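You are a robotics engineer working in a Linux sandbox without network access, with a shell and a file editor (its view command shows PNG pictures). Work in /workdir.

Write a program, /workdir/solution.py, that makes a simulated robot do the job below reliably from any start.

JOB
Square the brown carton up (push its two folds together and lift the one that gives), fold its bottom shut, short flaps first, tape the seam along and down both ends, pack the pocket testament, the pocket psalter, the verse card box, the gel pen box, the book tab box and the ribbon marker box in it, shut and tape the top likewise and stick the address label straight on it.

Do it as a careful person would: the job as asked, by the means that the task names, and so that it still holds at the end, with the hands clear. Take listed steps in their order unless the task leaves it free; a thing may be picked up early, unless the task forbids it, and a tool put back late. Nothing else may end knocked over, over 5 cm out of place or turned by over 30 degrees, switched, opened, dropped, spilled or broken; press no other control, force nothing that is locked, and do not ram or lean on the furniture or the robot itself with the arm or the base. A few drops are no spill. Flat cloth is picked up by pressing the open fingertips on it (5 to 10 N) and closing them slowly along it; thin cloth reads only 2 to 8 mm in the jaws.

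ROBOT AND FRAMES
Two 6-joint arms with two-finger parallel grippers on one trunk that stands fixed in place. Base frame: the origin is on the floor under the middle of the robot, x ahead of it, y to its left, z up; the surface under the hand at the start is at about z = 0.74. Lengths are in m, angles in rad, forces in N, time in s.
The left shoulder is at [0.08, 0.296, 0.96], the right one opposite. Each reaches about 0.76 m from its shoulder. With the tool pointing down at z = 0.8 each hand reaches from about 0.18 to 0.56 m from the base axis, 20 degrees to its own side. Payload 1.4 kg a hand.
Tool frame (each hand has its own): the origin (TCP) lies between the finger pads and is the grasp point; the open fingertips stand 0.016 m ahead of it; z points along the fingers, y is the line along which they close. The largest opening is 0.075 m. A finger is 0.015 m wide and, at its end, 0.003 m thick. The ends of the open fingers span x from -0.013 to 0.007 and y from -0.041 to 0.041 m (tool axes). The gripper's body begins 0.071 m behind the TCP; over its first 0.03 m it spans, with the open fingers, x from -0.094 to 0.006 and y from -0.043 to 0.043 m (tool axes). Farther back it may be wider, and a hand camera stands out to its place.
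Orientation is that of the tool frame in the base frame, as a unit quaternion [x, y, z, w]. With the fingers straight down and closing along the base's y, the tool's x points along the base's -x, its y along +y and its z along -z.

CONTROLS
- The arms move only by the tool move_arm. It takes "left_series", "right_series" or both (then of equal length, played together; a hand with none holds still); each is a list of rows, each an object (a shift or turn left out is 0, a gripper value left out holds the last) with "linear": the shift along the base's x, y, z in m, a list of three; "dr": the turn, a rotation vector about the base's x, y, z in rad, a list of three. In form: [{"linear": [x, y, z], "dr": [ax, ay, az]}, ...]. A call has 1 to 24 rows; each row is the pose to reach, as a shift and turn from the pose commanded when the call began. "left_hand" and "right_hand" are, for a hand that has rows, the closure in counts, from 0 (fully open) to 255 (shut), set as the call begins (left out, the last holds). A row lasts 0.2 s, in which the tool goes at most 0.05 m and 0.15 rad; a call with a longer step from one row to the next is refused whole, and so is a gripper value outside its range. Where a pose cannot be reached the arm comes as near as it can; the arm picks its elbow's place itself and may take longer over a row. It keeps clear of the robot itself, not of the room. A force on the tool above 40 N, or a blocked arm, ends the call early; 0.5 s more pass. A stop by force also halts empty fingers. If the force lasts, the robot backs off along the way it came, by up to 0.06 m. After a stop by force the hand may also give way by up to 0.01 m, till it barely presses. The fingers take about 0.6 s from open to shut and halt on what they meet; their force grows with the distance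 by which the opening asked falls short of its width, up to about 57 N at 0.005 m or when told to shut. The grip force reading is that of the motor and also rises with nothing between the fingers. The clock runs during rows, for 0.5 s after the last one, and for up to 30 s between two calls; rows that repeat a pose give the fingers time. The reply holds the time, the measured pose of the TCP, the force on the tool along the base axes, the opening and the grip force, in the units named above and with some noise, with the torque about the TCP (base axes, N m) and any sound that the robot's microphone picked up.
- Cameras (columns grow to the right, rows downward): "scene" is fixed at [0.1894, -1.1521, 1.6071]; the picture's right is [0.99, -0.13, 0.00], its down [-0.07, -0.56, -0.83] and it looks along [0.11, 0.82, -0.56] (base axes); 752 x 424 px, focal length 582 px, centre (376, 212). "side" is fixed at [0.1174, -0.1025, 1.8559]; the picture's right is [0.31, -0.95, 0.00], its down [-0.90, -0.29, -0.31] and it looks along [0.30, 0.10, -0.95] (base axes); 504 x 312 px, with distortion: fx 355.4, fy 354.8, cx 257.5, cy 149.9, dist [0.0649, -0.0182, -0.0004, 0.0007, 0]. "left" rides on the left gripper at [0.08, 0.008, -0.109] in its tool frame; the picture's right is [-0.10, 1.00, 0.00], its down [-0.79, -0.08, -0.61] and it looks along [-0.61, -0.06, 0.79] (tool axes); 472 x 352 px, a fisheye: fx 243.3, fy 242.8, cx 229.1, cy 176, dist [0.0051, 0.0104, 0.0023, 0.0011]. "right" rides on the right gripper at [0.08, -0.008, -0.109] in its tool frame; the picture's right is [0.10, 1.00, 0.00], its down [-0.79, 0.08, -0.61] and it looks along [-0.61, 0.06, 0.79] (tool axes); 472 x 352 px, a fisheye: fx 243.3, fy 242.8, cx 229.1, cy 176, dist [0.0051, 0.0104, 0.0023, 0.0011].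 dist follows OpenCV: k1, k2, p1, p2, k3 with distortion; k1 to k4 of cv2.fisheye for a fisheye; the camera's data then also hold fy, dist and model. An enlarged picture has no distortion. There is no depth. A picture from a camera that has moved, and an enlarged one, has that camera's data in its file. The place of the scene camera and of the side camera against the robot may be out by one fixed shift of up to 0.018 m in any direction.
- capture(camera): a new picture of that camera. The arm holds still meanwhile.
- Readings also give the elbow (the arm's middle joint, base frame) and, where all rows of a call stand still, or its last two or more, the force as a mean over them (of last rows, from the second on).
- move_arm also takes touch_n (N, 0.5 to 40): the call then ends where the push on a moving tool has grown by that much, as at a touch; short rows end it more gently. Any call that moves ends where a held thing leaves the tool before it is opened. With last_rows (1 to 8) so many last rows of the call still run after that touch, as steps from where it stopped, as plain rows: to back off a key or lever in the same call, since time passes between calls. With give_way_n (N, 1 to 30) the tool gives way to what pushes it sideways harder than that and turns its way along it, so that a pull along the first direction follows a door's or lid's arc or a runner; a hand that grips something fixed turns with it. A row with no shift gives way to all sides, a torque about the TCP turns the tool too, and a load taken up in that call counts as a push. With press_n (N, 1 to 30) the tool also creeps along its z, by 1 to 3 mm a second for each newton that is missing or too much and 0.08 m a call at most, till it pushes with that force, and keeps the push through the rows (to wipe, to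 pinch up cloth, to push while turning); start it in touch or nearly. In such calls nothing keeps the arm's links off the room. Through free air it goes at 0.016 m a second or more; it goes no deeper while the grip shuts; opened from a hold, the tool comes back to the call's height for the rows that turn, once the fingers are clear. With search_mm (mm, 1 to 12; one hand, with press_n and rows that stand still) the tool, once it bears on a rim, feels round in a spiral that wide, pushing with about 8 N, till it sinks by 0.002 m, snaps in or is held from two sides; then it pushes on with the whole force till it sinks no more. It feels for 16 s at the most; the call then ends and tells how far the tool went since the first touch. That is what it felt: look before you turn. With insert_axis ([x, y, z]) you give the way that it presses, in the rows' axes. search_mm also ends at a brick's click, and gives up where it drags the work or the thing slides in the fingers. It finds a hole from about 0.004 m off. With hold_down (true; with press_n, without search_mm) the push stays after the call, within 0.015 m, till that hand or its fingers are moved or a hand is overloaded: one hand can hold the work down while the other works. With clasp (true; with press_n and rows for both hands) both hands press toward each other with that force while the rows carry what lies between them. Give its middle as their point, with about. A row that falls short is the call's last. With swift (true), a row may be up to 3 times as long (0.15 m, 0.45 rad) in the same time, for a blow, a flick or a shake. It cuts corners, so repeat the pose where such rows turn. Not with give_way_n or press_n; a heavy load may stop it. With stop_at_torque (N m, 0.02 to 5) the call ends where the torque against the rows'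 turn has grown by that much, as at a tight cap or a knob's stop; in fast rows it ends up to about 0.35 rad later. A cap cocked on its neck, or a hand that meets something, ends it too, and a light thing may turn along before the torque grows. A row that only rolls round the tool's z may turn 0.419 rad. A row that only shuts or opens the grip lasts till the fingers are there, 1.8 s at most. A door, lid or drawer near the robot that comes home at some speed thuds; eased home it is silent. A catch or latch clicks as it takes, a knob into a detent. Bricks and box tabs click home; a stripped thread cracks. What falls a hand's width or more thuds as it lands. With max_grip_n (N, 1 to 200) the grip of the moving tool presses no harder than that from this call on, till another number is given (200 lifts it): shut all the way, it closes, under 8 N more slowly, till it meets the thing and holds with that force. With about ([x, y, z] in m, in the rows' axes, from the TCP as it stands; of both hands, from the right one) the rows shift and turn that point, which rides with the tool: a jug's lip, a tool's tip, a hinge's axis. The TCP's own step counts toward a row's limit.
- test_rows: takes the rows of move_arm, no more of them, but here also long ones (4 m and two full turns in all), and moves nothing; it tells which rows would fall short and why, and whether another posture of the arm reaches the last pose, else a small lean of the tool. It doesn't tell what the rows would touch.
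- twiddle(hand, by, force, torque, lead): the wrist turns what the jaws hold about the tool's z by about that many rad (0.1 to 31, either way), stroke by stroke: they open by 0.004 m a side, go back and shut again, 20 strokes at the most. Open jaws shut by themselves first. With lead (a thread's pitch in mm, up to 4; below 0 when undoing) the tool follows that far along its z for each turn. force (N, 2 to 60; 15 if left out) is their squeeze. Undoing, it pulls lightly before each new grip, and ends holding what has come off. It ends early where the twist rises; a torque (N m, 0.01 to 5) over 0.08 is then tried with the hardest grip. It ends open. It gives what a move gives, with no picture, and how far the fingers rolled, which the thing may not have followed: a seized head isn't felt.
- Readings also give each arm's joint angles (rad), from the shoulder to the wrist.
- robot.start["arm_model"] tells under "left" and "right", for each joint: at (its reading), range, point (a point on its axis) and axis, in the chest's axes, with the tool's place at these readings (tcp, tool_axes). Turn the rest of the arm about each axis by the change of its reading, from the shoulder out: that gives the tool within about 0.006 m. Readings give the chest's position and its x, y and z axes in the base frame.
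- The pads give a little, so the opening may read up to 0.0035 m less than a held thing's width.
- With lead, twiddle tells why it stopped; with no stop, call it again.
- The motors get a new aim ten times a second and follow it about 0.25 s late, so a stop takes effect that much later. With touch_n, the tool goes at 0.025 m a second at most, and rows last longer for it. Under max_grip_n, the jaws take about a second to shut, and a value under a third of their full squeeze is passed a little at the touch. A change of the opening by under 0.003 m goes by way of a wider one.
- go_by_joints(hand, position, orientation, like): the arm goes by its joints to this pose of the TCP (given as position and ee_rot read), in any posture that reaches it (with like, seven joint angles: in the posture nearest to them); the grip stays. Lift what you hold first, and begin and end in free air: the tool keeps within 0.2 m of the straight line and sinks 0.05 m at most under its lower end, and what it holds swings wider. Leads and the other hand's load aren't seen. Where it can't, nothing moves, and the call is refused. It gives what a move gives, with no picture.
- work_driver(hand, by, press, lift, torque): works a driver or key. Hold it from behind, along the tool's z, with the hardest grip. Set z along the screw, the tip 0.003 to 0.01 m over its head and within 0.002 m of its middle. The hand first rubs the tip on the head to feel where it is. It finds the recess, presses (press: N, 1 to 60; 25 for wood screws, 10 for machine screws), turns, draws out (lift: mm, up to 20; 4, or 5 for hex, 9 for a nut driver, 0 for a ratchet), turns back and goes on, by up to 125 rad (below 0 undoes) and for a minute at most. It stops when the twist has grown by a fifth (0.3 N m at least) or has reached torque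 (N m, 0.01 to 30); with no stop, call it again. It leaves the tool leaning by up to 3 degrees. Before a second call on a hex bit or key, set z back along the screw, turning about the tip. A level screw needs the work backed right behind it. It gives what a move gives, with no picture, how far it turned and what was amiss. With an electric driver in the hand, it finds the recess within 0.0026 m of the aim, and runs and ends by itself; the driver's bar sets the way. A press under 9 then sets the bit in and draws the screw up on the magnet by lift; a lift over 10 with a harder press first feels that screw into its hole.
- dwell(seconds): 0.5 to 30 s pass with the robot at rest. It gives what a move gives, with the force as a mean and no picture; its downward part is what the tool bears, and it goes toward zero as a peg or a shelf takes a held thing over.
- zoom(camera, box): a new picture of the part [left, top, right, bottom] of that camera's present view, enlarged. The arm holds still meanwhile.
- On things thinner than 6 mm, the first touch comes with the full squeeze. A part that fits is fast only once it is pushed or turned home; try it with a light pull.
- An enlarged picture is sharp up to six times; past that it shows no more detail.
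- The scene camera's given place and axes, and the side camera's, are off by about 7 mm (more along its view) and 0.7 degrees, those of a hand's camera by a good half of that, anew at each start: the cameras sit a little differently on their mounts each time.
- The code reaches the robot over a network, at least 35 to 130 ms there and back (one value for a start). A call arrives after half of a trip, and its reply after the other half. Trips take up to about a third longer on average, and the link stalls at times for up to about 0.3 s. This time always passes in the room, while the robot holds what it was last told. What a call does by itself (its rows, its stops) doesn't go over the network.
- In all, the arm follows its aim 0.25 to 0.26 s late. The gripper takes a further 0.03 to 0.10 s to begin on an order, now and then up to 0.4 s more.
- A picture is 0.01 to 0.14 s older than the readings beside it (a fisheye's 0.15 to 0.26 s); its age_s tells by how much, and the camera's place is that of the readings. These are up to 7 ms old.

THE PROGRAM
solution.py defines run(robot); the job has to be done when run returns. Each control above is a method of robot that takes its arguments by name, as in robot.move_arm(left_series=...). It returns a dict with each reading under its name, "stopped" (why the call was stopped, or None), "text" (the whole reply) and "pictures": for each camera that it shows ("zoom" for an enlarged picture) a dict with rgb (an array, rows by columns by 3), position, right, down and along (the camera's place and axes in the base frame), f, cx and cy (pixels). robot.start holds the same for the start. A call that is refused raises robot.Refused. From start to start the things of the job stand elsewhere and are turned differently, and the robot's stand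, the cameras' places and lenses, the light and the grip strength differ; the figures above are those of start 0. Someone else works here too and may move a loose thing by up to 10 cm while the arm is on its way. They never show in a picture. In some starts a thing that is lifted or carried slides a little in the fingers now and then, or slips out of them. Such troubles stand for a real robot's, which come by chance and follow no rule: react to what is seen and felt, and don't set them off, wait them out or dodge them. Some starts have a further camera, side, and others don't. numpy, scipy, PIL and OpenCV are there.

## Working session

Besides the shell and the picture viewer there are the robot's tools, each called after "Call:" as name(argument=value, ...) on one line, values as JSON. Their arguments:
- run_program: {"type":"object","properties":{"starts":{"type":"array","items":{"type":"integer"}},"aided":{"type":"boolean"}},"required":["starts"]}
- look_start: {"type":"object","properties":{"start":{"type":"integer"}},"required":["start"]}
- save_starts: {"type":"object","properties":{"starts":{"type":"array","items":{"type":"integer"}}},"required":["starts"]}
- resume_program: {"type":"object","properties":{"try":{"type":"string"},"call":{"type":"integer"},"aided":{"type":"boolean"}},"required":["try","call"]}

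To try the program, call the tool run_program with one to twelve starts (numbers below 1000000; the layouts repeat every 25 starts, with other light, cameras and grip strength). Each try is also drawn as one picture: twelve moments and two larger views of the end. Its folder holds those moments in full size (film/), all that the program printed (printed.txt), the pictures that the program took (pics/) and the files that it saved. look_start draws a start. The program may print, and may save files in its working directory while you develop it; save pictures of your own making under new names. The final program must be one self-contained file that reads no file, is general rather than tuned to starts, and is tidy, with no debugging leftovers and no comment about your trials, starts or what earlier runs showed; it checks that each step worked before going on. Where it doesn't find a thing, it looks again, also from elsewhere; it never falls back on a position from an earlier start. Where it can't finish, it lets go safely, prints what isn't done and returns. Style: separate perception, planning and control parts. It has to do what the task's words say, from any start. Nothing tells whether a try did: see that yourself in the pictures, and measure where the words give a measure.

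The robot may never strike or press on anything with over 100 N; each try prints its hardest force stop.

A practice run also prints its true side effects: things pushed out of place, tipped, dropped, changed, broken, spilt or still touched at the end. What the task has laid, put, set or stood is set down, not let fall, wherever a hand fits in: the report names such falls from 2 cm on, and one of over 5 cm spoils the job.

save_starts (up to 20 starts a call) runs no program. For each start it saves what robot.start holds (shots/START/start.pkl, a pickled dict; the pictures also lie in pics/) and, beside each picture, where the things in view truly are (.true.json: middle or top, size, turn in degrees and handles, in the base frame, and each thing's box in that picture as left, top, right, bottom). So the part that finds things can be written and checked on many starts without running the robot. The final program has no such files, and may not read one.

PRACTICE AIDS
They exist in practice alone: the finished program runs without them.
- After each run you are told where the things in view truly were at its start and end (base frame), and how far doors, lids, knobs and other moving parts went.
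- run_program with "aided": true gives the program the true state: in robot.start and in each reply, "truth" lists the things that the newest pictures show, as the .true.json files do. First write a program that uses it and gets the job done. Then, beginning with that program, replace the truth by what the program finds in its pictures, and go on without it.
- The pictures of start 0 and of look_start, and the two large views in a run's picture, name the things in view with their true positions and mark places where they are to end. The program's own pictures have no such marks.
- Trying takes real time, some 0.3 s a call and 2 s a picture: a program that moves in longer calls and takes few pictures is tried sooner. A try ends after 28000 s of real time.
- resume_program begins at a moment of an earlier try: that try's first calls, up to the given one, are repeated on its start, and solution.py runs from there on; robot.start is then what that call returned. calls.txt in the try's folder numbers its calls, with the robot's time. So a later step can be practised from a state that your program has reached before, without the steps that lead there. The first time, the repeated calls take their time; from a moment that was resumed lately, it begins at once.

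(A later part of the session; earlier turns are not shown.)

```bash
cd /workdir && wc -l src/*.py && ls tools
```

```text
    30 src/00_head.py
   124 src/10_geometry.py
   142 src/20_arm.py
   185 src/30_things.py
   153 src/40_perception.py
   226 src/42_fitting.py
   191 src/45_scout.py
   201 src/50_planning.py
   293 src/52_plan_carton.py
   167 src/54_plan_tape.py
   176 src/56_plan_goods.py
   128 src/60_control.py
   321 src/70_job.py
  2337 total
bak
build
dry
dryall
ed
log
mont.py
py
sol
sub.py
sum
v
```

```bash
cd /workdir && cat src/70_job.py
```

```text
# ======================================================================================
# The job
# ======================================================================================

SWIVEL_GRIP = 12        # so light that the gun's handle turns between the pads
LIGHT_GRIP = 20


class Job:
    """The steps of the job. Each does what is left of it, so that it can be tried again."""

    TRIES = 5

    def __init__(self, robot):
        self.world = World()
        self.control = Control(robot, self.world)
        self.scout = Scout(self.control)
        self.setbacks = 0               # in the present step
        self.views = []                 # of the carton, after the latest work on it
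        self.bare = set()               # the parts of the upper end that still need tape
        self.item = None                # the name of the item that is being packed
        self.item_grip = None           # the left tool in the frame of the item that it holds
        self.way_back = None            # the moves that lead to where the held thing was taken from

    def steps(self):
        goods = [("pack the goods", self.pack)] * len(ITEMS)
        return [("find the things", self.scout.survey), ("square the carton", self.square),
                ("stand it bottom up", partial(self.tumble, 1)), ("fold the bottom", self.fold),
                ("tape the bottom", self.tape), ("stand it upright", partial(self.tumble, 3)), *goods,
                ("fold the top", self.fold), ("tape the top", self.tape), ("stick the label on", self.label)]

    def attempt(self, name, step):
        """Whether the step has worked, at once or after some setbacks."""
        for self.setbacks in range(self.TRIES):
            try:
                step()
                return True
            except Setback as setback:
                print(f"{name}: {setback}")
                self.recover()
        return False

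    def recover(self):
        """After a setback, note what has slipped out of the fingers, and get clear."""
        world, control = self.world, self.control
        control.wait(1)
        for hand in [hand for hand in world.load if control.width(hand) < 0.01]:
            x, y, _ = place(control.tool(hand), all_corners(world.load[hand])).mean(0)
            if hand == "left":
                world.items[self.item], self.item_grip, self.way_back = on_table(x, y), None, None
            else:
                world.gun = on_table(x, y, heading(world.gun_home)) @ at(0.14, -0.05, GUN_HALF_WIDTH)
                world.hold = None
            with suppress(Setback):
                control.release(hand, FULL_OPENING)
        if world.hold is not None:
            with suppress(Setback):
                control.grip("right")
        control.withdraw()

    def approach(self, find, planner, solids):
        """Go to a manoeuvre's start, anew if the thing was moved meanwhile; gives plan and moves."""
        plan = planner(self.world)
        moves = self.control.begin(plan)
        if not self.scout.stayed(solids, plan.moves["hover"].paths):
            find()
            plan = planner(self.world)
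            moves = self.control.begin(plan)
        return plan, moves

    def give_up(self):
        """Put down what the hands hold, and take them away."""
        with suppress(Setback):
            if self.world.hold is not None:
                self.put_gun()
            if self.way_back:
                over, down = self.way_back
                self.control.go(over)
                self.control.play(down)
                self.control.release(*down.paths, FULL_OPENING)
                self.control.play(over)
        with suppress(Setback):
            if self.world.carton:
                self.control.stand_back()

    # ---- the carton ----

    def approach_carton(self, planner):
        return self.approach(self.scout.find_carton, planner, self.world.carton.solids())

    @contextmanager
    def watching(self, wanted, *others):
        """Whatever comes of the work on the carton, see afterwards in which state it is."""
        before = self.world.carton
        try:
            yield
            self.world.carton = wanted
        except Setback as setback:
            print(setback)
            self.recover()
        self.views = self.scout.find_carton(wanted, before, *others)

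    def square(self):
        world, control = self.world, self.control
        if world.carton.wall < 12:
            _, moves = self.approach_carton(partial(plan_crack, most=min(30 + 2 * self.setbacks, 35)))
            with self.watching(replace(world.carton, wall=23)):
                control.play(*moves.values())
            require(world.carton.wall >= 12, "the fold has not given")
        plan, moves = self.approach_carton(plan_raise)
        ground = on_table(origin(world.carton.ground)[0], plan.values["y"])
        with self.watching(Carton(ground, wall=85), Carton(ground, wall=55)):
            control.play(*moves.values())
        require(world.carton.wall > 77, "the walls have sprung back")

    def carry(self, tumbles):
        world = self.world
        plan, moves = self.approach_carton(partial(plan_carry, tumbles=tumbles))
        wanted = replace(world.carton, ground=destination(plan), tumbles=world.carton.tumbles + tumbles, wall=90)
        skewed = [replace(state, ground=state.ground @ Rz(skew), wall=90 - skew)
                  for state in (wanted, world.carton) for skew in (-22, 22) if state.loose]
        with self.watching(wanted, *skewed):
            self.control.play(*moves.values())
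        require(world.carton.tumbles == wanted.tumbles, "the carton has not turned")

    def tumble(self, tumbles):
        world = self.world
        if world.carton.tumbles == 0 and world.carton.wall < 77:
            if abs(heading(world.carton.ground)) > 25:
                self.carry(0)
            self.square()
        while world.carton.tumbles < tumbles:
            self.carry(1)
        for _ in range(3):
            skew = 90 - world.carton.wall
            if abs(skew) < 5 or not world.carton.loose:
                return
            plan, moves = self.approach_carton(partial(plan_true_up, overshoot=np.clip(1.5 * skew, -15, 20)))
            with self.watching(replace(world.carton, ground=destination(plan), wall=90)):
                self.control.play(*moves.values())
        require(abs(90 - world.carton.wall) < 7, "the carton is out of square")

    def seat(self):
        """Bring the carton back to the work place if it has wandered off."""
        if not self.world.load and not at_work_place(self.world):
            self.carry(0)

    def fold(self):
        world, control = self.world, self.control
        self.seat()
        long_flaps_up = max(world.carton.upper_flaps[:2]) < 25
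        moves = self.approach_carton(plan_short_flaps)[1] if long_flaps_up else {}
        unpin = moves.pop("unpin", None)
        states = [world.carton.with_upper_flaps(near, far, 86, 86) for near in (ROOF, 0) for far in (ROOF, 0)]
        with self.watching(*states):
            control.play(*moves.values())
            world.carton = states[-1]
            hover, *moves = plan_long_flaps(world).moves.values()
            if unpin:
                control.go(hover.of("left"))
                control.play(*(replace(move.of("left"), rest=0) for move in moves[:3]), unpin)
                control.go(hover.of("right"))
                control.play(*(move.of("right") for move in moves[:3]), *moves[3:])
            else:
                control.go(hover)
                control.play(*moves)
        require(min(world.carton.upper_flaps) > 25, "a flap still stands up")
        self.bare = {"left end", "seam", "right end"}

    # ---- the tape ----

    def tape(self):
        world, scout = self.world, self.scout
        if world.hold is None and (self.bare or not self.gun_is_home()):
            self.seat()
            self.take_gun()
        if "right end" in self.bare or (self.bare and not self.flaps_are_held()):
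            self.lay(plan_tack)
            self.bare.discard("right end")
        if self.bare:
            self.lay(plan_strip)
            self.bare = scout.bare_parts(self.views)
        if not self.bare:
            if world.hold is not None:
                self.put_gun()
            views = scout.find_carton()
            views.append(scout.look("right", origin(world.carton.mouth @ at(y=-END_WALL)), 0.12, 0.3, 58, 42))
            self.bare = scout.bare_parts(views) - {"left end"}
        require(not self.bare, f"no tape is seen on: {', '.join(self.bare)}")
        require(self.gun_is_home(), "the tape gun is not back in its place")

    def gun_is_home(self):
        offset = inverse(self.world.gun_home @ shift(GUN_BALANCE)) @ self.world.gun @ shift(GUN_BALANCE)
        return norm(origin(offset)) < 0.035 and abs(heading(offset)) < 20

    def take_gun(self):
        world, control, scout = self.world, self.control, self.scout
        left_at_home = self.gun_is_home()
        scout.find_gun()
        _, moves = self.approach(scout.find_gun, plan_take_gun, gun_solids(world.gun))
        if left_at_home and not self.gun_is_home():
            world.gun_home = world.gun      # someone else has given it a new place
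        control.play(moves["lower"])
        control.grasp("right", SWIVEL_GRIP, GUN_HANDLE_THICKNESS)
        world.hold_gun((work_pitch(world) - 4, 0, 0))
        control.play(moves["swivel"])
        control.grip("right")
        control.play(moves["lift"])

    def lay(self, planner):
        world, control = self.world, self.control
        self.scout.find_hold()
        control.stand_back("right")
        plan, moves = self.approach_carton(planner)
        states = [world.carton.with_upper_flaps(near, far, 90, 90) for near in (90, 75) for far in (90, 75)]
        with self.watching(*states):
            control.play(moves.pop("hold"))
            world.carton = states[0]
            control.go(moves["near"])
            control.play(*moves.values(), plan.moves["hover"])
            control.play(*control.begin(plan_strip_end(world)).values())
        require(world.hold is not None, "the tape gun has slipped out of the hand")
        require(self.flaps_are_held(), "the tape does not hold the flaps")

    def flaps_are_held(self):
        return min(self.world.carton.upper_flaps[:2]) > 85

    def put_gun(self):
        world, control = self.world, self.control
        self.scout.find_hold()
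        control.stand_back("left")
        moves = control.begin(plan_put_gun(world))
        control.play(moves["land"])
        control.grip("right", SWIVEL_GRIP)
        control.play(moves["swivel"])
        control.release("right", 0.05)
        world.gun, world.hold = world.gun_home, None
        control.play(moves["free"])
        self.scout.find_gun()

    # ---- the goods and the label ----

    def pack(self):
        world, control, scout = self.world, self.control, self.scout
        if self.item is None:
            self.seat()
            self.item = next_item(world)
        elif self.item_grip is None:
            scout.find_carton()
            scout.find_packed(self.item)
        name = self.item
        if name not in world.packed:
            if self.item_grip is None:
                self.draw_near(name)
                self.pick(name)
            plan, berth = plan_stow(world, name, self.item_grip)
            moves = control.begin(plan)
            control.play(moves["enter"], moves["land"])
            control.release("left", moves["free"].opening["left"])
            self.item_grip = self.way_back = None
            world.items[name] = world.carton.ground @ at(y=0.25)        # until it is seen inside
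            control.play(moves["free"])
            require(scout.find_packed(name, berth), f"the {name} is not to be seen in the carton")
            scout.find_carton()
        self.item = None

    def draw_near(self, name):
        world, control = self.world, self.control
        self.scout.find_item(name)
        for _ in range(4):
            if within_reach(world, name):
                return
            goal = drag_goal(world, name)
            require(goal is not None, f"there is no way to bring the {name} within reach")
            control.play(*control.begin(plan_drag(world, name, goal)).values())
            world.items[name] = goal
            self.scout.find_item(name)

    def pick(self, name):
        world, control = self.world, self.control
        control.begin(plan_pick(world, name))
        require(self.scout.sights(name), f"the {name} is no longer where it was")
        plan = plan_pick(world, name)
        over, down = Move(plan.moves["hover"].paths), control.begin(plan)["lower"]
        control.play(down)
        control.grasp("left", LIGHT_GRIP, ITEMS[name][1])
        self.item_grip, self.way_back = item_grip(name, plan.values["pitch"], 0), (over, down)
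        del world.items[name]
        world.load["left"] = item_solids(name, inverse(self.item_grip))
        control.play(over)

    def label(self):
        world, control, scout = self.world, self.control, self.scout
        self.seat()
        scout.find_label()
        plan, moves = self.approach(scout.find_label, plan_peel, label_solids(world.feeder))
        control.play(moves["enter"])
        control.grip("right", LIGHT_GRIP)
        control.play(moves["peel"])
        *laying, away, dab, free = control.begin(plan_label(world, plan.values["yaw"])).values()
        scout.stayed(label_solids(world.tool("right") @ at(z=0.04)), ["left", "right"])
        control.play(laying[0])
        scout.stayed(label_solids(world.tool("right") @ at(z=0.04)), ["left", "right"])
        control.play(*laying[1:])
        control.go(away)
        control.play(dab, free)
        scout.find_carton()
        scout.label_on_carton()


def run(robot):
    job = Job(robot)
    steps = job.steps()
    while steps and job.attempt(*steps[0]):
        del steps[0]
    if not steps:
        print("The carton is packed, taped and labelled.")
        return
    job.give_up()
    print("Not done: " + "; ".join(dict.fromkeys(name for name, _ in steps)))
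    print("Not packed: " + (", ".join(name for name in ITEMS if name not in job.world.packed) or "nothing"))
```

```bash
cd /workdir && cat src/00_head.py src/10_geometry.py src/20_arm.py src/30_things.py
```

```text
"""Set up, pack, tape and label a shipping carton with two arms.

The file has five parts: models (geometry, arms, things), perception, planning,
control, and the job, which strings the steps together and checks each of them.
Poses are 4 x 4 matrices in the base frame; a stack of them is a path. Lengths
are in metres and forces in newtons; angles are in degrees, except joint angles.
"""
from collections import namedtuple
from contextlib import contextmanager, suppress
from copy import copy
from dataclasses import dataclass, field, replace
from functools import partial

import cv2
import numpy as np
from scipy.optimize import least_squares
from scipy.spatial.transform import Rotation

HANDS = ("left", "right")
SIDE = {"left": 1.0, "right": -1.0}
TABLE = 0.74


class Setback(Exception):
    """A step did not have its effect, or cannot be carried out."""


def require(condition, complaint):
    if not condition:
        raise Setback(complaint)
# ======================================================================================
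# Models: geometry
# ======================================================================================

def vec(x=0.0, y=0.0, z=0.0):
    return np.stack(np.broadcast_arrays(x, y, z), -1).astype(float)


def norm(v):
    return np.linalg.norm(v, axis=-1)


def unit(v):
    return v / (norm(v)[..., None] + 1e-12)


def identity(shape):
    T = np.empty(shape + (4, 4))
    T[...] = np.eye(4)
    return T


def shift(v):
    T = identity(np.shape(v)[:-1])
    T[..., :3, 3] = v
    return T


def at(x=0.0, y=0.0, z=0.0):
    return shift(vec(x, y, z))


def turn(axis, degrees):
    T = identity(np.shape(degrees))
    i, j = (axis + 1) % 3, (axis + 2) % 3
    T[..., i, i] = T[..., j, j] = cos(degrees)
    T[..., j, i] = sin(degrees)
    T[..., i, j] = -sin(degrees)
    return T


def Rx(degrees):
    return turn(0, degrees)


def Ry(degrees):
    return turn(1, degrees)


def Rz(degrees):
    return turn(2, degrees)


def sin(degrees):
    return np.sin(np.radians(degrees))


def cos(degrees):
    return np.cos(np.radians(degrees))


def twist(x):
    """The pose with shift x[:3] and rotation vector x[3:]."""
    x = np.array(x, float)
    T = shift(x[..., :3])
    T[..., :3, :3] = Rotation.from_rotvec(x[..., 3:]).as_matrix()
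    return T


def inverse(T):
    U = identity(T.shape[:-2])
    U[..., :3, :3] = np.swapaxes(T[..., :3, :3], -1, -2)
    U[..., :3, 3] = -rotate(U, origin(T))
    return U


def origin(T):
    return T[..., :3, 3]


def rotate(T, v):
    return (T[..., :3, :3] @ np.asarray(v, float)[..., None])[..., 0]


def place(T, points):
    """Points (n x 3) given in the frame T, in the frame that T is given in."""
    return np.asarray(points, float) @ np.swapaxes(T[..., :3, :3], -1, -2) + T[..., None, :3, 3]


def difference(A, B):
    """The shift and the rotation vector, in base axes, that lead from A to B."""
    R = B[..., :3, :3] @ np.swapaxes(A[..., :3, :3], -1, -2)
    return origin(B) - origin(A), Rotation.from_matrix(R).as_rotvec()


def blend(A, B, share):
    move, spin = difference(A, B)
    share = np.asarray(share, float)[..., None]
    T = shift(origin(A) + share * move)
    T[..., :3, :3] = Rotation.from_rotvec(share * spin).as_matrix() @ A[..., :3, :3]
    return T


def heading(T):
    return np.degrees(np.arctan2(T[..., 1, 0], T[..., 0, 0]))


def on_table(x, y, yaw=0.0):
    return at(x, y, TABLE) @ Rz(yaw)


def path(*poses):
    """Poses and paths joined into one path."""
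    return np.concatenate([np.reshape(T, (-1, 4, 4)) for T in poses])


def subdivide(paths, step, spin):
    """Paths of equal length, cut alike into steps of at most step (m) and spin (rad)."""
    steps = [difference(P[:-1], P[1:]) for P in paths.values()]
    need = np.max([np.maximum(norm(m) / step, norm(s) / spin) for m, s in steps], axis=0)
    counts = np.maximum(np.ceil(need), 1).astype(int)
    leg = np.repeat(np.arange(len(counts)), counts)
    share = np.concatenate([np.arange(1, n + 1) / n for n in counts])
    return {name: path(P[0], blend(P[leg], P[leg + 1], share)) for name, P in paths.items()}
# ======================================================================================
# Models: the arms
# ======================================================================================

DOWN = Ry(180)                      # fingers straight down, camera toward the robot
TIP = vec(z=0.015)                  # the fingertips in the tool frame
FROM_TIP = shift(-TIP)
FULL_OPENING = 0.075

JOINT_LOW = np.array([-2.583, -1.536, -1.536, -1.536, -1.536, -2.059])
JOINT_HIGH = np.array([2.583, 2.059, 1.483, 1.536, 1.536, 2.059])
JOINT_STIFFNESS = np.array([280, 280, 280, 13.5, 13.5, 12.0])          # N m / rad
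JOINT_FLEX = np.radians([0, 0.045, 0, 0.5, 0.7, 0])                    # unread, per N m
JOINT_PLAY = np.radians([0, 0.25, 0.1, 0.1, 0.1, 0])
LINK_MASSES = ((1, (0, 0, 0.13), 1.4), (2, (0.12, 0, 0.05), 1.0), (3, (0.05, 0, 0.02), 0.45),
               (4, (0.03, 0, 0), 0.4), (5, (0.08, 0, 0), 0.6))
LINK_OFFSETS = (at(0.02), at(z=0.264), at(0.245, 0, 0.06), at(0.074))
FLANGE = at(0.1663, 0, -0.044) @ Ry(90)


def arm_spheres():
    """Balls that cover an arm: link, centre, radius and the finger (-1, 0, 1) they ride on."""
    rods = [(0, (0, 0, -0.04), (0.01, 0, 0), 0.052, 2, 0),
            (1, (0, 0, 0.05), (0, 0, 0.264), 0.042, 5, 0),
            (2, (0.05, 0, 0.06), (0.245, 0, 0.06), 0.038, 6, 0),
            (3, (0.03, 0, 0.04), (0.03, 0, 0.04), 0.034, 1, 0),
            (3, (0.074, 0, 0.055), (0.074, 0, 0), 0.035, 3, 0),
            (6, (-0.044, 0, -0.14), (-0.044, 0, -0.1), 0.031, 3, 0),
            (6, (-0.083, -0.035, -0.08), (-0.083, 0.035, -0.08), 0.012, 4, 0),
            (6, (-0.005, -0.035, -0.08), (-0.005, 0.035, -0.08), 0.012, 4, 0),
            (6, (0.01, 0, -0.125), (0.06, 0, -0.125), 0.008, 4, 0),
            (6, (0.088, 0, -0.119), (0.088, 0, -0.119), 0.02, 1, 0)]
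    for s in (-1, 1):
        rods += [(6, (0, s * 0.002, 0.011), (-0.002, s * 0.008, -0.022), 0.004, 4, s),
                 (6, (-0.004, s * 0.009, -0.036), (-0.004, s * 0.017, -0.06), 0.008, 3, s),
                 (6, (-0.02, s * 0.003, -0.006), (-0.078, s * 0.016, -0.062), 0.006, 5, s)]
    balls = [(link, centre, radius, finger) for link, a, b, radius, count, finger in rods
             for centre in np.linspace(a, b, count)]
    return [np.array(column) for column in zip(*balls)]


BALL_LINK, BALL_CENTRE, BALL_RADIUS, BALL_FINGER = arm_spheres()
MOVING_BALLS = np.flatnonzero(BALL_LINK > 0)
BODY_BALLS = np.flatnonzero((BALL_LINK > 0) & ((BALL_FINGER == 0) | (BALL_CENTRE[:, 2] < -0.03)))
LIMB_BALLS = np.flatnonzero(BALL_LINK <= 2)[:-1]
TOOL_BALLS = np.flatnonzero(BALL_LINK == 6)[3:]


class Arm:
    """One arm's kinematics, with the errors by which it differs from its readings.

    errors: six joint offsets, the twist of the arm's foot and the twist of its camera.
    """

    ERROR_SPREAD = np.r_[np.radians([1, 1, 1, 3, 3, 3]), [0.012] * 3, np.radians([0.6, 0.6, 0.01]),
                         [0.004] * 3, np.radians([0.4] * 3)]

    def __init__(self, hand, errors=np.zeros(18)):
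        self.hand = hand
        self.errors = errors
        self.foot = at(0.06, 0.3 * SIDE[hand], 0.96)
        self.misplacement = self.foot @ twist(errors[6:12]) @ inverse(self.foot)
        self.camera_twist = twist(errors[12:])

    def frames(self, q):
        """The nominal frames of the six links and of the tool."""
        a = np.degrees(np.moveaxis(q, -1, 0))
        frames = [self.foot @ Rz(a[0])]
        for offset, joint in zip(LINK_OFFSETS, (Ry(a[1]), Ry(a[2]), Ry(a[3]), Rz(-a[4]))):
            frames.append(frames[-1] @ offset @ joint)
        frames.append(frames[-1] @ Rx(a[5]))
        return frames + [frames[-1] @ FLANGE]

    def solve(self, T):
        """Nominal joint angles for a tool pose, and the reach that is left (negative: too far)."""
        wrist = inverse(self.foot) @ T @ inverse(FLANGE)
        x, y, z = np.moveaxis(origin(wrist), -1, 0)
        q1 = np.arctan2(y, x)
        M = Rz(-np.degrees(q1)) @ wrist
        q5 = -np.arcsin(np.clip(M[..., 1, 0], -1, 1))
        pitch = np.arctan2(-M[..., 2, 0], M[..., 0, 0])
        q6 = np.arctan2(-M[..., 1, 2], M[..., 1, 1])
        out, up = np.hypot(x, y) - 0.02 - 0.074 * np.cos(pitch), z + 0.074 * np.sin(pitch)
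        upper, fore, span = 0.264, np.hypot(0.245, 0.06), np.hypot(out, up)
        bend = np.arccos(np.clip((span ** 2 - upper ** 2 - fore ** 2) / (2 * upper * fore), -1, 1))
        q2 = np.arctan2(out, up) - np.arctan2(fore * np.sin(bend), upper + fore * np.cos(bend))
        q3 = bend - np.arctan2(0.245, 0.06)
        q4 = (pitch - q2 - q3 + np.pi) % (2 * np.pi) - np.pi
        return np.stack([q1, q2, q3, q4, q5, q6], -1), upper + fore - span

    @staticmethod
    def torques(frames, link, point, force):
        """The joint torques of a force (base axes) at a point of a link."""
        spot = origin(frames[link]) + rotate(frames[link], point)
        torque = np.zeros(spot.shape[:-1] + (6,))
        for joint, (axis, sign) in enumerate(((2, 1), (1, 1), (1, 1), (1, 1), (2, -1), (0, 1))):
            if joint <= link:
                moment = np.cross(spot - origin(frames[joint]), force)
                torque[..., joint] = sign * (frames[joint][..., :3, axis] * moment).sum(-1)
        return torque

    def sag(self, q):
        """How far the arm's weight bends the joints beyond their readings."""
        frames = self.frames(q)
        load = sum(self.torques(frames, link, centre, (0, 0, -9.81 * mass))
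                   for link, centre, mass in LINK_MASSES)
        return JOINT_FLEX * load + JOINT_PLAY * np.tanh(load / 0.05)

    def tool(self, q, sag=None):
        """Where the tool truly is when the joints read q."""
        sag = self.sag(q) if sag is None else sag
        return self.misplacement @ self.frames(q + self.errors[:6] + sag)[-1]

    def posture(self, T):
        """The joint readings, sag aside, of a true tool pose, and their room (rad) to a limit."""
        q, slack = self.solve(inverse(self.misplacement) @ T)
        q = q - self.errors[:6]
        room = np.minimum(q - JOINT_LOW, JOINT_HIGH - q).min(-1)
        return q, np.minimum(room, 8 * slack)

    def true(self, reading):
        return self.tool(self.solve(reading)[0])

    def reading(self, T):
        """The pose to command so that the tool truly gets to T, within the joints' ranges."""
        q = self.posture(T)[0]
        q = np.clip(q - self.sag(q), JOINT_LOW + 0.01, JOINT_HIGH - 0.01)
        q[..., 2] = np.maximum(q[..., 2], -1.15)
        return self.frames(q)[-1]

    def pressing(self, T, force, point=TIP):
        """The pose to aim at so that the soft arm, held up at T, exerts the force there."""
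        q = self.solve(inverse(self.misplacement) @ T)[0]
        frames = self.frames(q)
        bent = self.frames(q + self.torques(frames, 6, point, force) / JOINT_STIFFNESS)
        return T @ inverse(frames[-1]) @ bent[-1]

    def balls(self, q, opening, true=True):
        """The centres of the covering balls, truly or as the robot's own checks see them."""
        frames = np.stack(self.frames(q + self.errors[:6] if true else q), -3)
        frames = (self.misplacement @ frames if true else frames)[..., BALL_LINK, :, :]
        return origin(frames) + rotate(frames, BALL_CENTRE + vec(y=BALL_FINGER * opening / 2))
# ======================================================================================
# Models: the things of the job
# ======================================================================================

# A convex part of a thing; its form is "box", "drum" (round about z) or "sheet" (thin in z).
Solid = namedtuple("Solid", "pose half colour form", defaults=(None, "box"))

UNIT_BOX = np.array([(x, y, z) for z in (-1, 1) for x in (-1, 1) for y in (-1, 1)], float)
UNIT_DRUM = np.array([(cos(a), sin(a), z) for z in (-1, 1) for a in range(0, 360, 12)])


def corners_of(solid):
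    return place(solid.pose, solid.half * (UNIT_DRUM if solid.form == "drum" else UNIT_BOX))


def moved(T, solids):
    return [solid._replace(pose=T @ solid.pose) for solid in solids]


BOARD = 0.0033
HALF_LENGTH, HALF_WIDTH = 0.1117, 0.0767        # to the middle of the walls' board
END_WALL = HALF_LENGTH + BOARD / 2
LONG_HINGE, SHORT_HINGE = 0.051, 0.0475         # flap hinges, from half the carton's height
FLAP = 0.075
FLAT = 2.3                                      # the wall angle of the carton as it comes

# Length, width, height and colour of what is to be packed.
ITEMS = {"pocket testament": (0.088, 0.056, 0.024, "maroon"),
         "pocket psalter": (0.084, 0.054, 0.018, "blue"),
         "verse card box": (0.088, 0.052, 0.024, "green"),
         "gel pen box": (0.145, 0.044, 0.022, "orange"),
         "book tab box": (0.070, 0.040, 0.020, "pink"),
         "ribbon marker box": (0.100, 0.036, 0.020, "purple")}


@dataclass(frozen=True)
class Carton:
    """The carton's state.

    ground: the frame on the table under the middle of its lowest wall or end, y along its length.
    tumbles: quarter turns about y from lying with its bottom toward the robot.
    wall: the angle of the short walls, 90 when squared.
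    bottom, top: the angles of the flaps on the front, left, back and right walls, 90 when shut.
    """

    ground: np.ndarray
    tumbles: int = 0
    wall: float = FLAT
    bottom: tuple = (0, 0, 0, 0)
    top: tuple = (0, 0, 0, 0)

    @property
    def middle(self):
        """The level frame in the middle of the squared carton."""
        lying = HALF_WIDTH + BOARD / 2
        heights = (lying, LONG_HINGE + FLAP, lying, LONG_HINGE + BOARD / 2 + 0.0005)
        return self.ground @ at(z=heights[self.tumbles])

    @property
    def mouth(self):
        """The level frame on the middle of the upper end's seam."""
        return self.middle @ at(z=LONG_HINGE + BOARD / 2)

    @property
    def loose(self):
        """Whether it is still an open tube, which can be bent out of square."""
        return min(self.bottom) < 25

    @property
    def upper_flaps(self):
        """The angles of the near, far, left and right flaps of the end that is up."""
        front, left, back, right = self.bottom if self.tumbles == 1 else self.top
        return (front, back, left, right) if self.tumbles == 1 else (back, front, left, right)

    def with_upper_flaps(self, near, far, left, right):
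        if self.tumbles == 1:
            return replace(self, bottom=(near, left, far, right))
        return replace(self, top=(far, left, near, right))

    def solids(self):
        body = self.middle @ Ry(90 * self.tumbles)
        rise = 2 * HALF_WIDTH * vec(0, -cos(self.wall), sin(self.wall))
        rise[2] += BOARD * max(0.0, cos(self.wall)) ** 8
        right, left = vec(0, -HALF_LENGTH, -HALF_WIDTH), vec(0, HALF_LENGTH, -HALF_WIDTH)
        corners = [right, left, left + rise, right + rise, right]
        parts = []
        for i in range(4):
            run = corners[i + 1] - corners[i]
            slope = np.degrees(np.arctan2(run[2], run[1]))
            wall = body @ shift(corners[i] + run / 2) @ Rx(slope)
            hinge, half = (LONG_HINGE, SHORT_HINGE)[i % 2], norm(run) / 2 - BOARD / 2
            parts.append(Solid(wall, vec(hinge, half, BOARD / 2), "card", "sheet"))
            for end, angle in ((-1, self.bottom[i]), (1, self.top[i])):
                flap = wall @ at(end * hinge) @ Ry(-end * angle) @ at(end * FLAP / 2)
                parts.append(Solid(flap, vec(FLAP / 2, half - 0.003, BOARD / 2), "card", "sheet"))
        return parts


def item_solids(name, ground):
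    """An item lying on the frame ground, its length along x."""
    *size, colour = ITEMS[name]
    return [Solid(ground @ at(z=size[2] / 2), np.array(size) / 2, colour)]


# The gun's frame lies in the middle of its roller: x from the handle toward the roller, z along
# the roller (up as it lies on the table). It lays tape while it travels toward its -y.
ROLLER = 0.012
GUN_HALF_WIDTH = 0.029
GUN_HANDLE_Y = 0.0335
GUN_HANDLE_THICKNESS = 0.022
GUN_WEIGHT, GUN_BALANCE = 4.5, (-0.125, 0.05, 0)
GRIP_ALONG = -0.245                 # where the handle is held


def gun_grip(pitch, along=0.0, across=0.0):
    """The tool in the gun's frame; at pitch 0 it points down on the lying gun."""
    return at(GRIP_ALONG + along, GUN_HANDLE_Y, across) @ Ry(-pitch) @ DOWN


def gun_solids(gun, tape="tape"):
    return [Solid(gun @ at(-0.233, GUN_HANDLE_Y), vec(0.062, 0.011, 0.015), "red"),
            Solid(gun @ at(-0.1055, 0.0605), vec(0.053, 0.053, 0.024), tape, "drum"),
            Solid(gun @ at(-0.1055, 0.0605, 0.0245), vec(0.038, 0.038, 0.0005), "red", "drum"),
            Solid(gun, vec(ROLLER, ROLLER, 0.024), tape, "drum"),
            Solid(gun @ at(-0.036, 0.04) @ Rz(-62), vec(0.052, 0.001, 0.024), tape)]


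LABEL_HEIGHT = 0.075                # of the feeder's top over the table


def label_solids(label):
    """The label, its length along x."""
    return [Solid(label, vec(0.05, 0.031, 0.0002), "white", "sheet")]


def feeder_solids(label):
    return [Solid(label @ at(0.034, 0, -LABEL_HEIGHT / 2), vec(0.054, 0.047, LABEL_HEIGHT / 2), "slate")]


STAND = [Solid(at(0.0, 0, 0.829), vec(0.152, 0.455, 0.042)), Solid(at(-0.07, 0, 1.3), vec(0.04, 0.04, 0.45))]


def fixed_solids(flat):
    """The table, and a slanted keep-out zone behind the flat carton, where the sheet leans."""
    x, y, _ = origin(flat.ground @ at(y=-HALF_WIDTH))
    return [Solid(at(0.6, 0, TABLE - 0.1), vec(1.0, 1.5, 0.1)),
            Solid(on_table(x + 0.165, y) @ Ry(25) @ at(0.1, 0, 0.15), vec(0.1, 0.17, 0.15))]


@dataclass
class World:
    """All that the program believes about the robot and the table."""

    arms: dict = field(default_factory=lambda: {hand: Arm(hand) for hand in HANDS})
    aim: dict = field(default_factory=dict)         # hand -> commanded pose, as the robot reads
    opening: dict = field(default_factory=lambda: dict.fromkeys(HANDS, FULL_OPENING))
    load: dict = field(default_factory=dict)        # hand -> held solids, in the tool frame
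    fixed: list = field(default_factory=list)
    items: dict = field(default_factory=dict)       # name -> ground frame, while on the table
    packed: dict = field(default_factory=dict)      # name -> ground frame, in that of the carton
    carton: Carton = None
    zone: tuple = None                              # least and greatest x, then y, for the carton
    gun: np.ndarray = None                          # while it lies on the table
    gun_home: np.ndarray = None
    hold: np.ndarray = None                         # the arguments of gun_grip, while it is held
    feeder: np.ndarray = None                       # the label's frame on its feeder

    def tool(self, hand):
        return self.arms[hand].true(self.aim[hand])

    def hold_gun(self, hold):
        self.gun, self.hold = None, np.array(hold, float)
        self.load["right"] = gun_solids(inverse(gun_grip(*hold)))

    def obstacles(self):
        groups = {name: item_solids(name, ground) for name, ground in self.items.items()}
        groups["table"], groups["fixed"] = self.fixed[:1], self.fixed[1:]
        groups["packed"] = [solid for name, berth in self.packed.items()
                            for solid in item_solids(name, self.carton.ground @ berth)]
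        for name, state, solids in (("carton", self.carton, Carton.solids),
                                    ("gun", self.gun, gun_solids),
                                    ("feeder", self.feeder, feeder_solids)):
            if state is not None:
                groups[name] = solids(state)
        return groups
```

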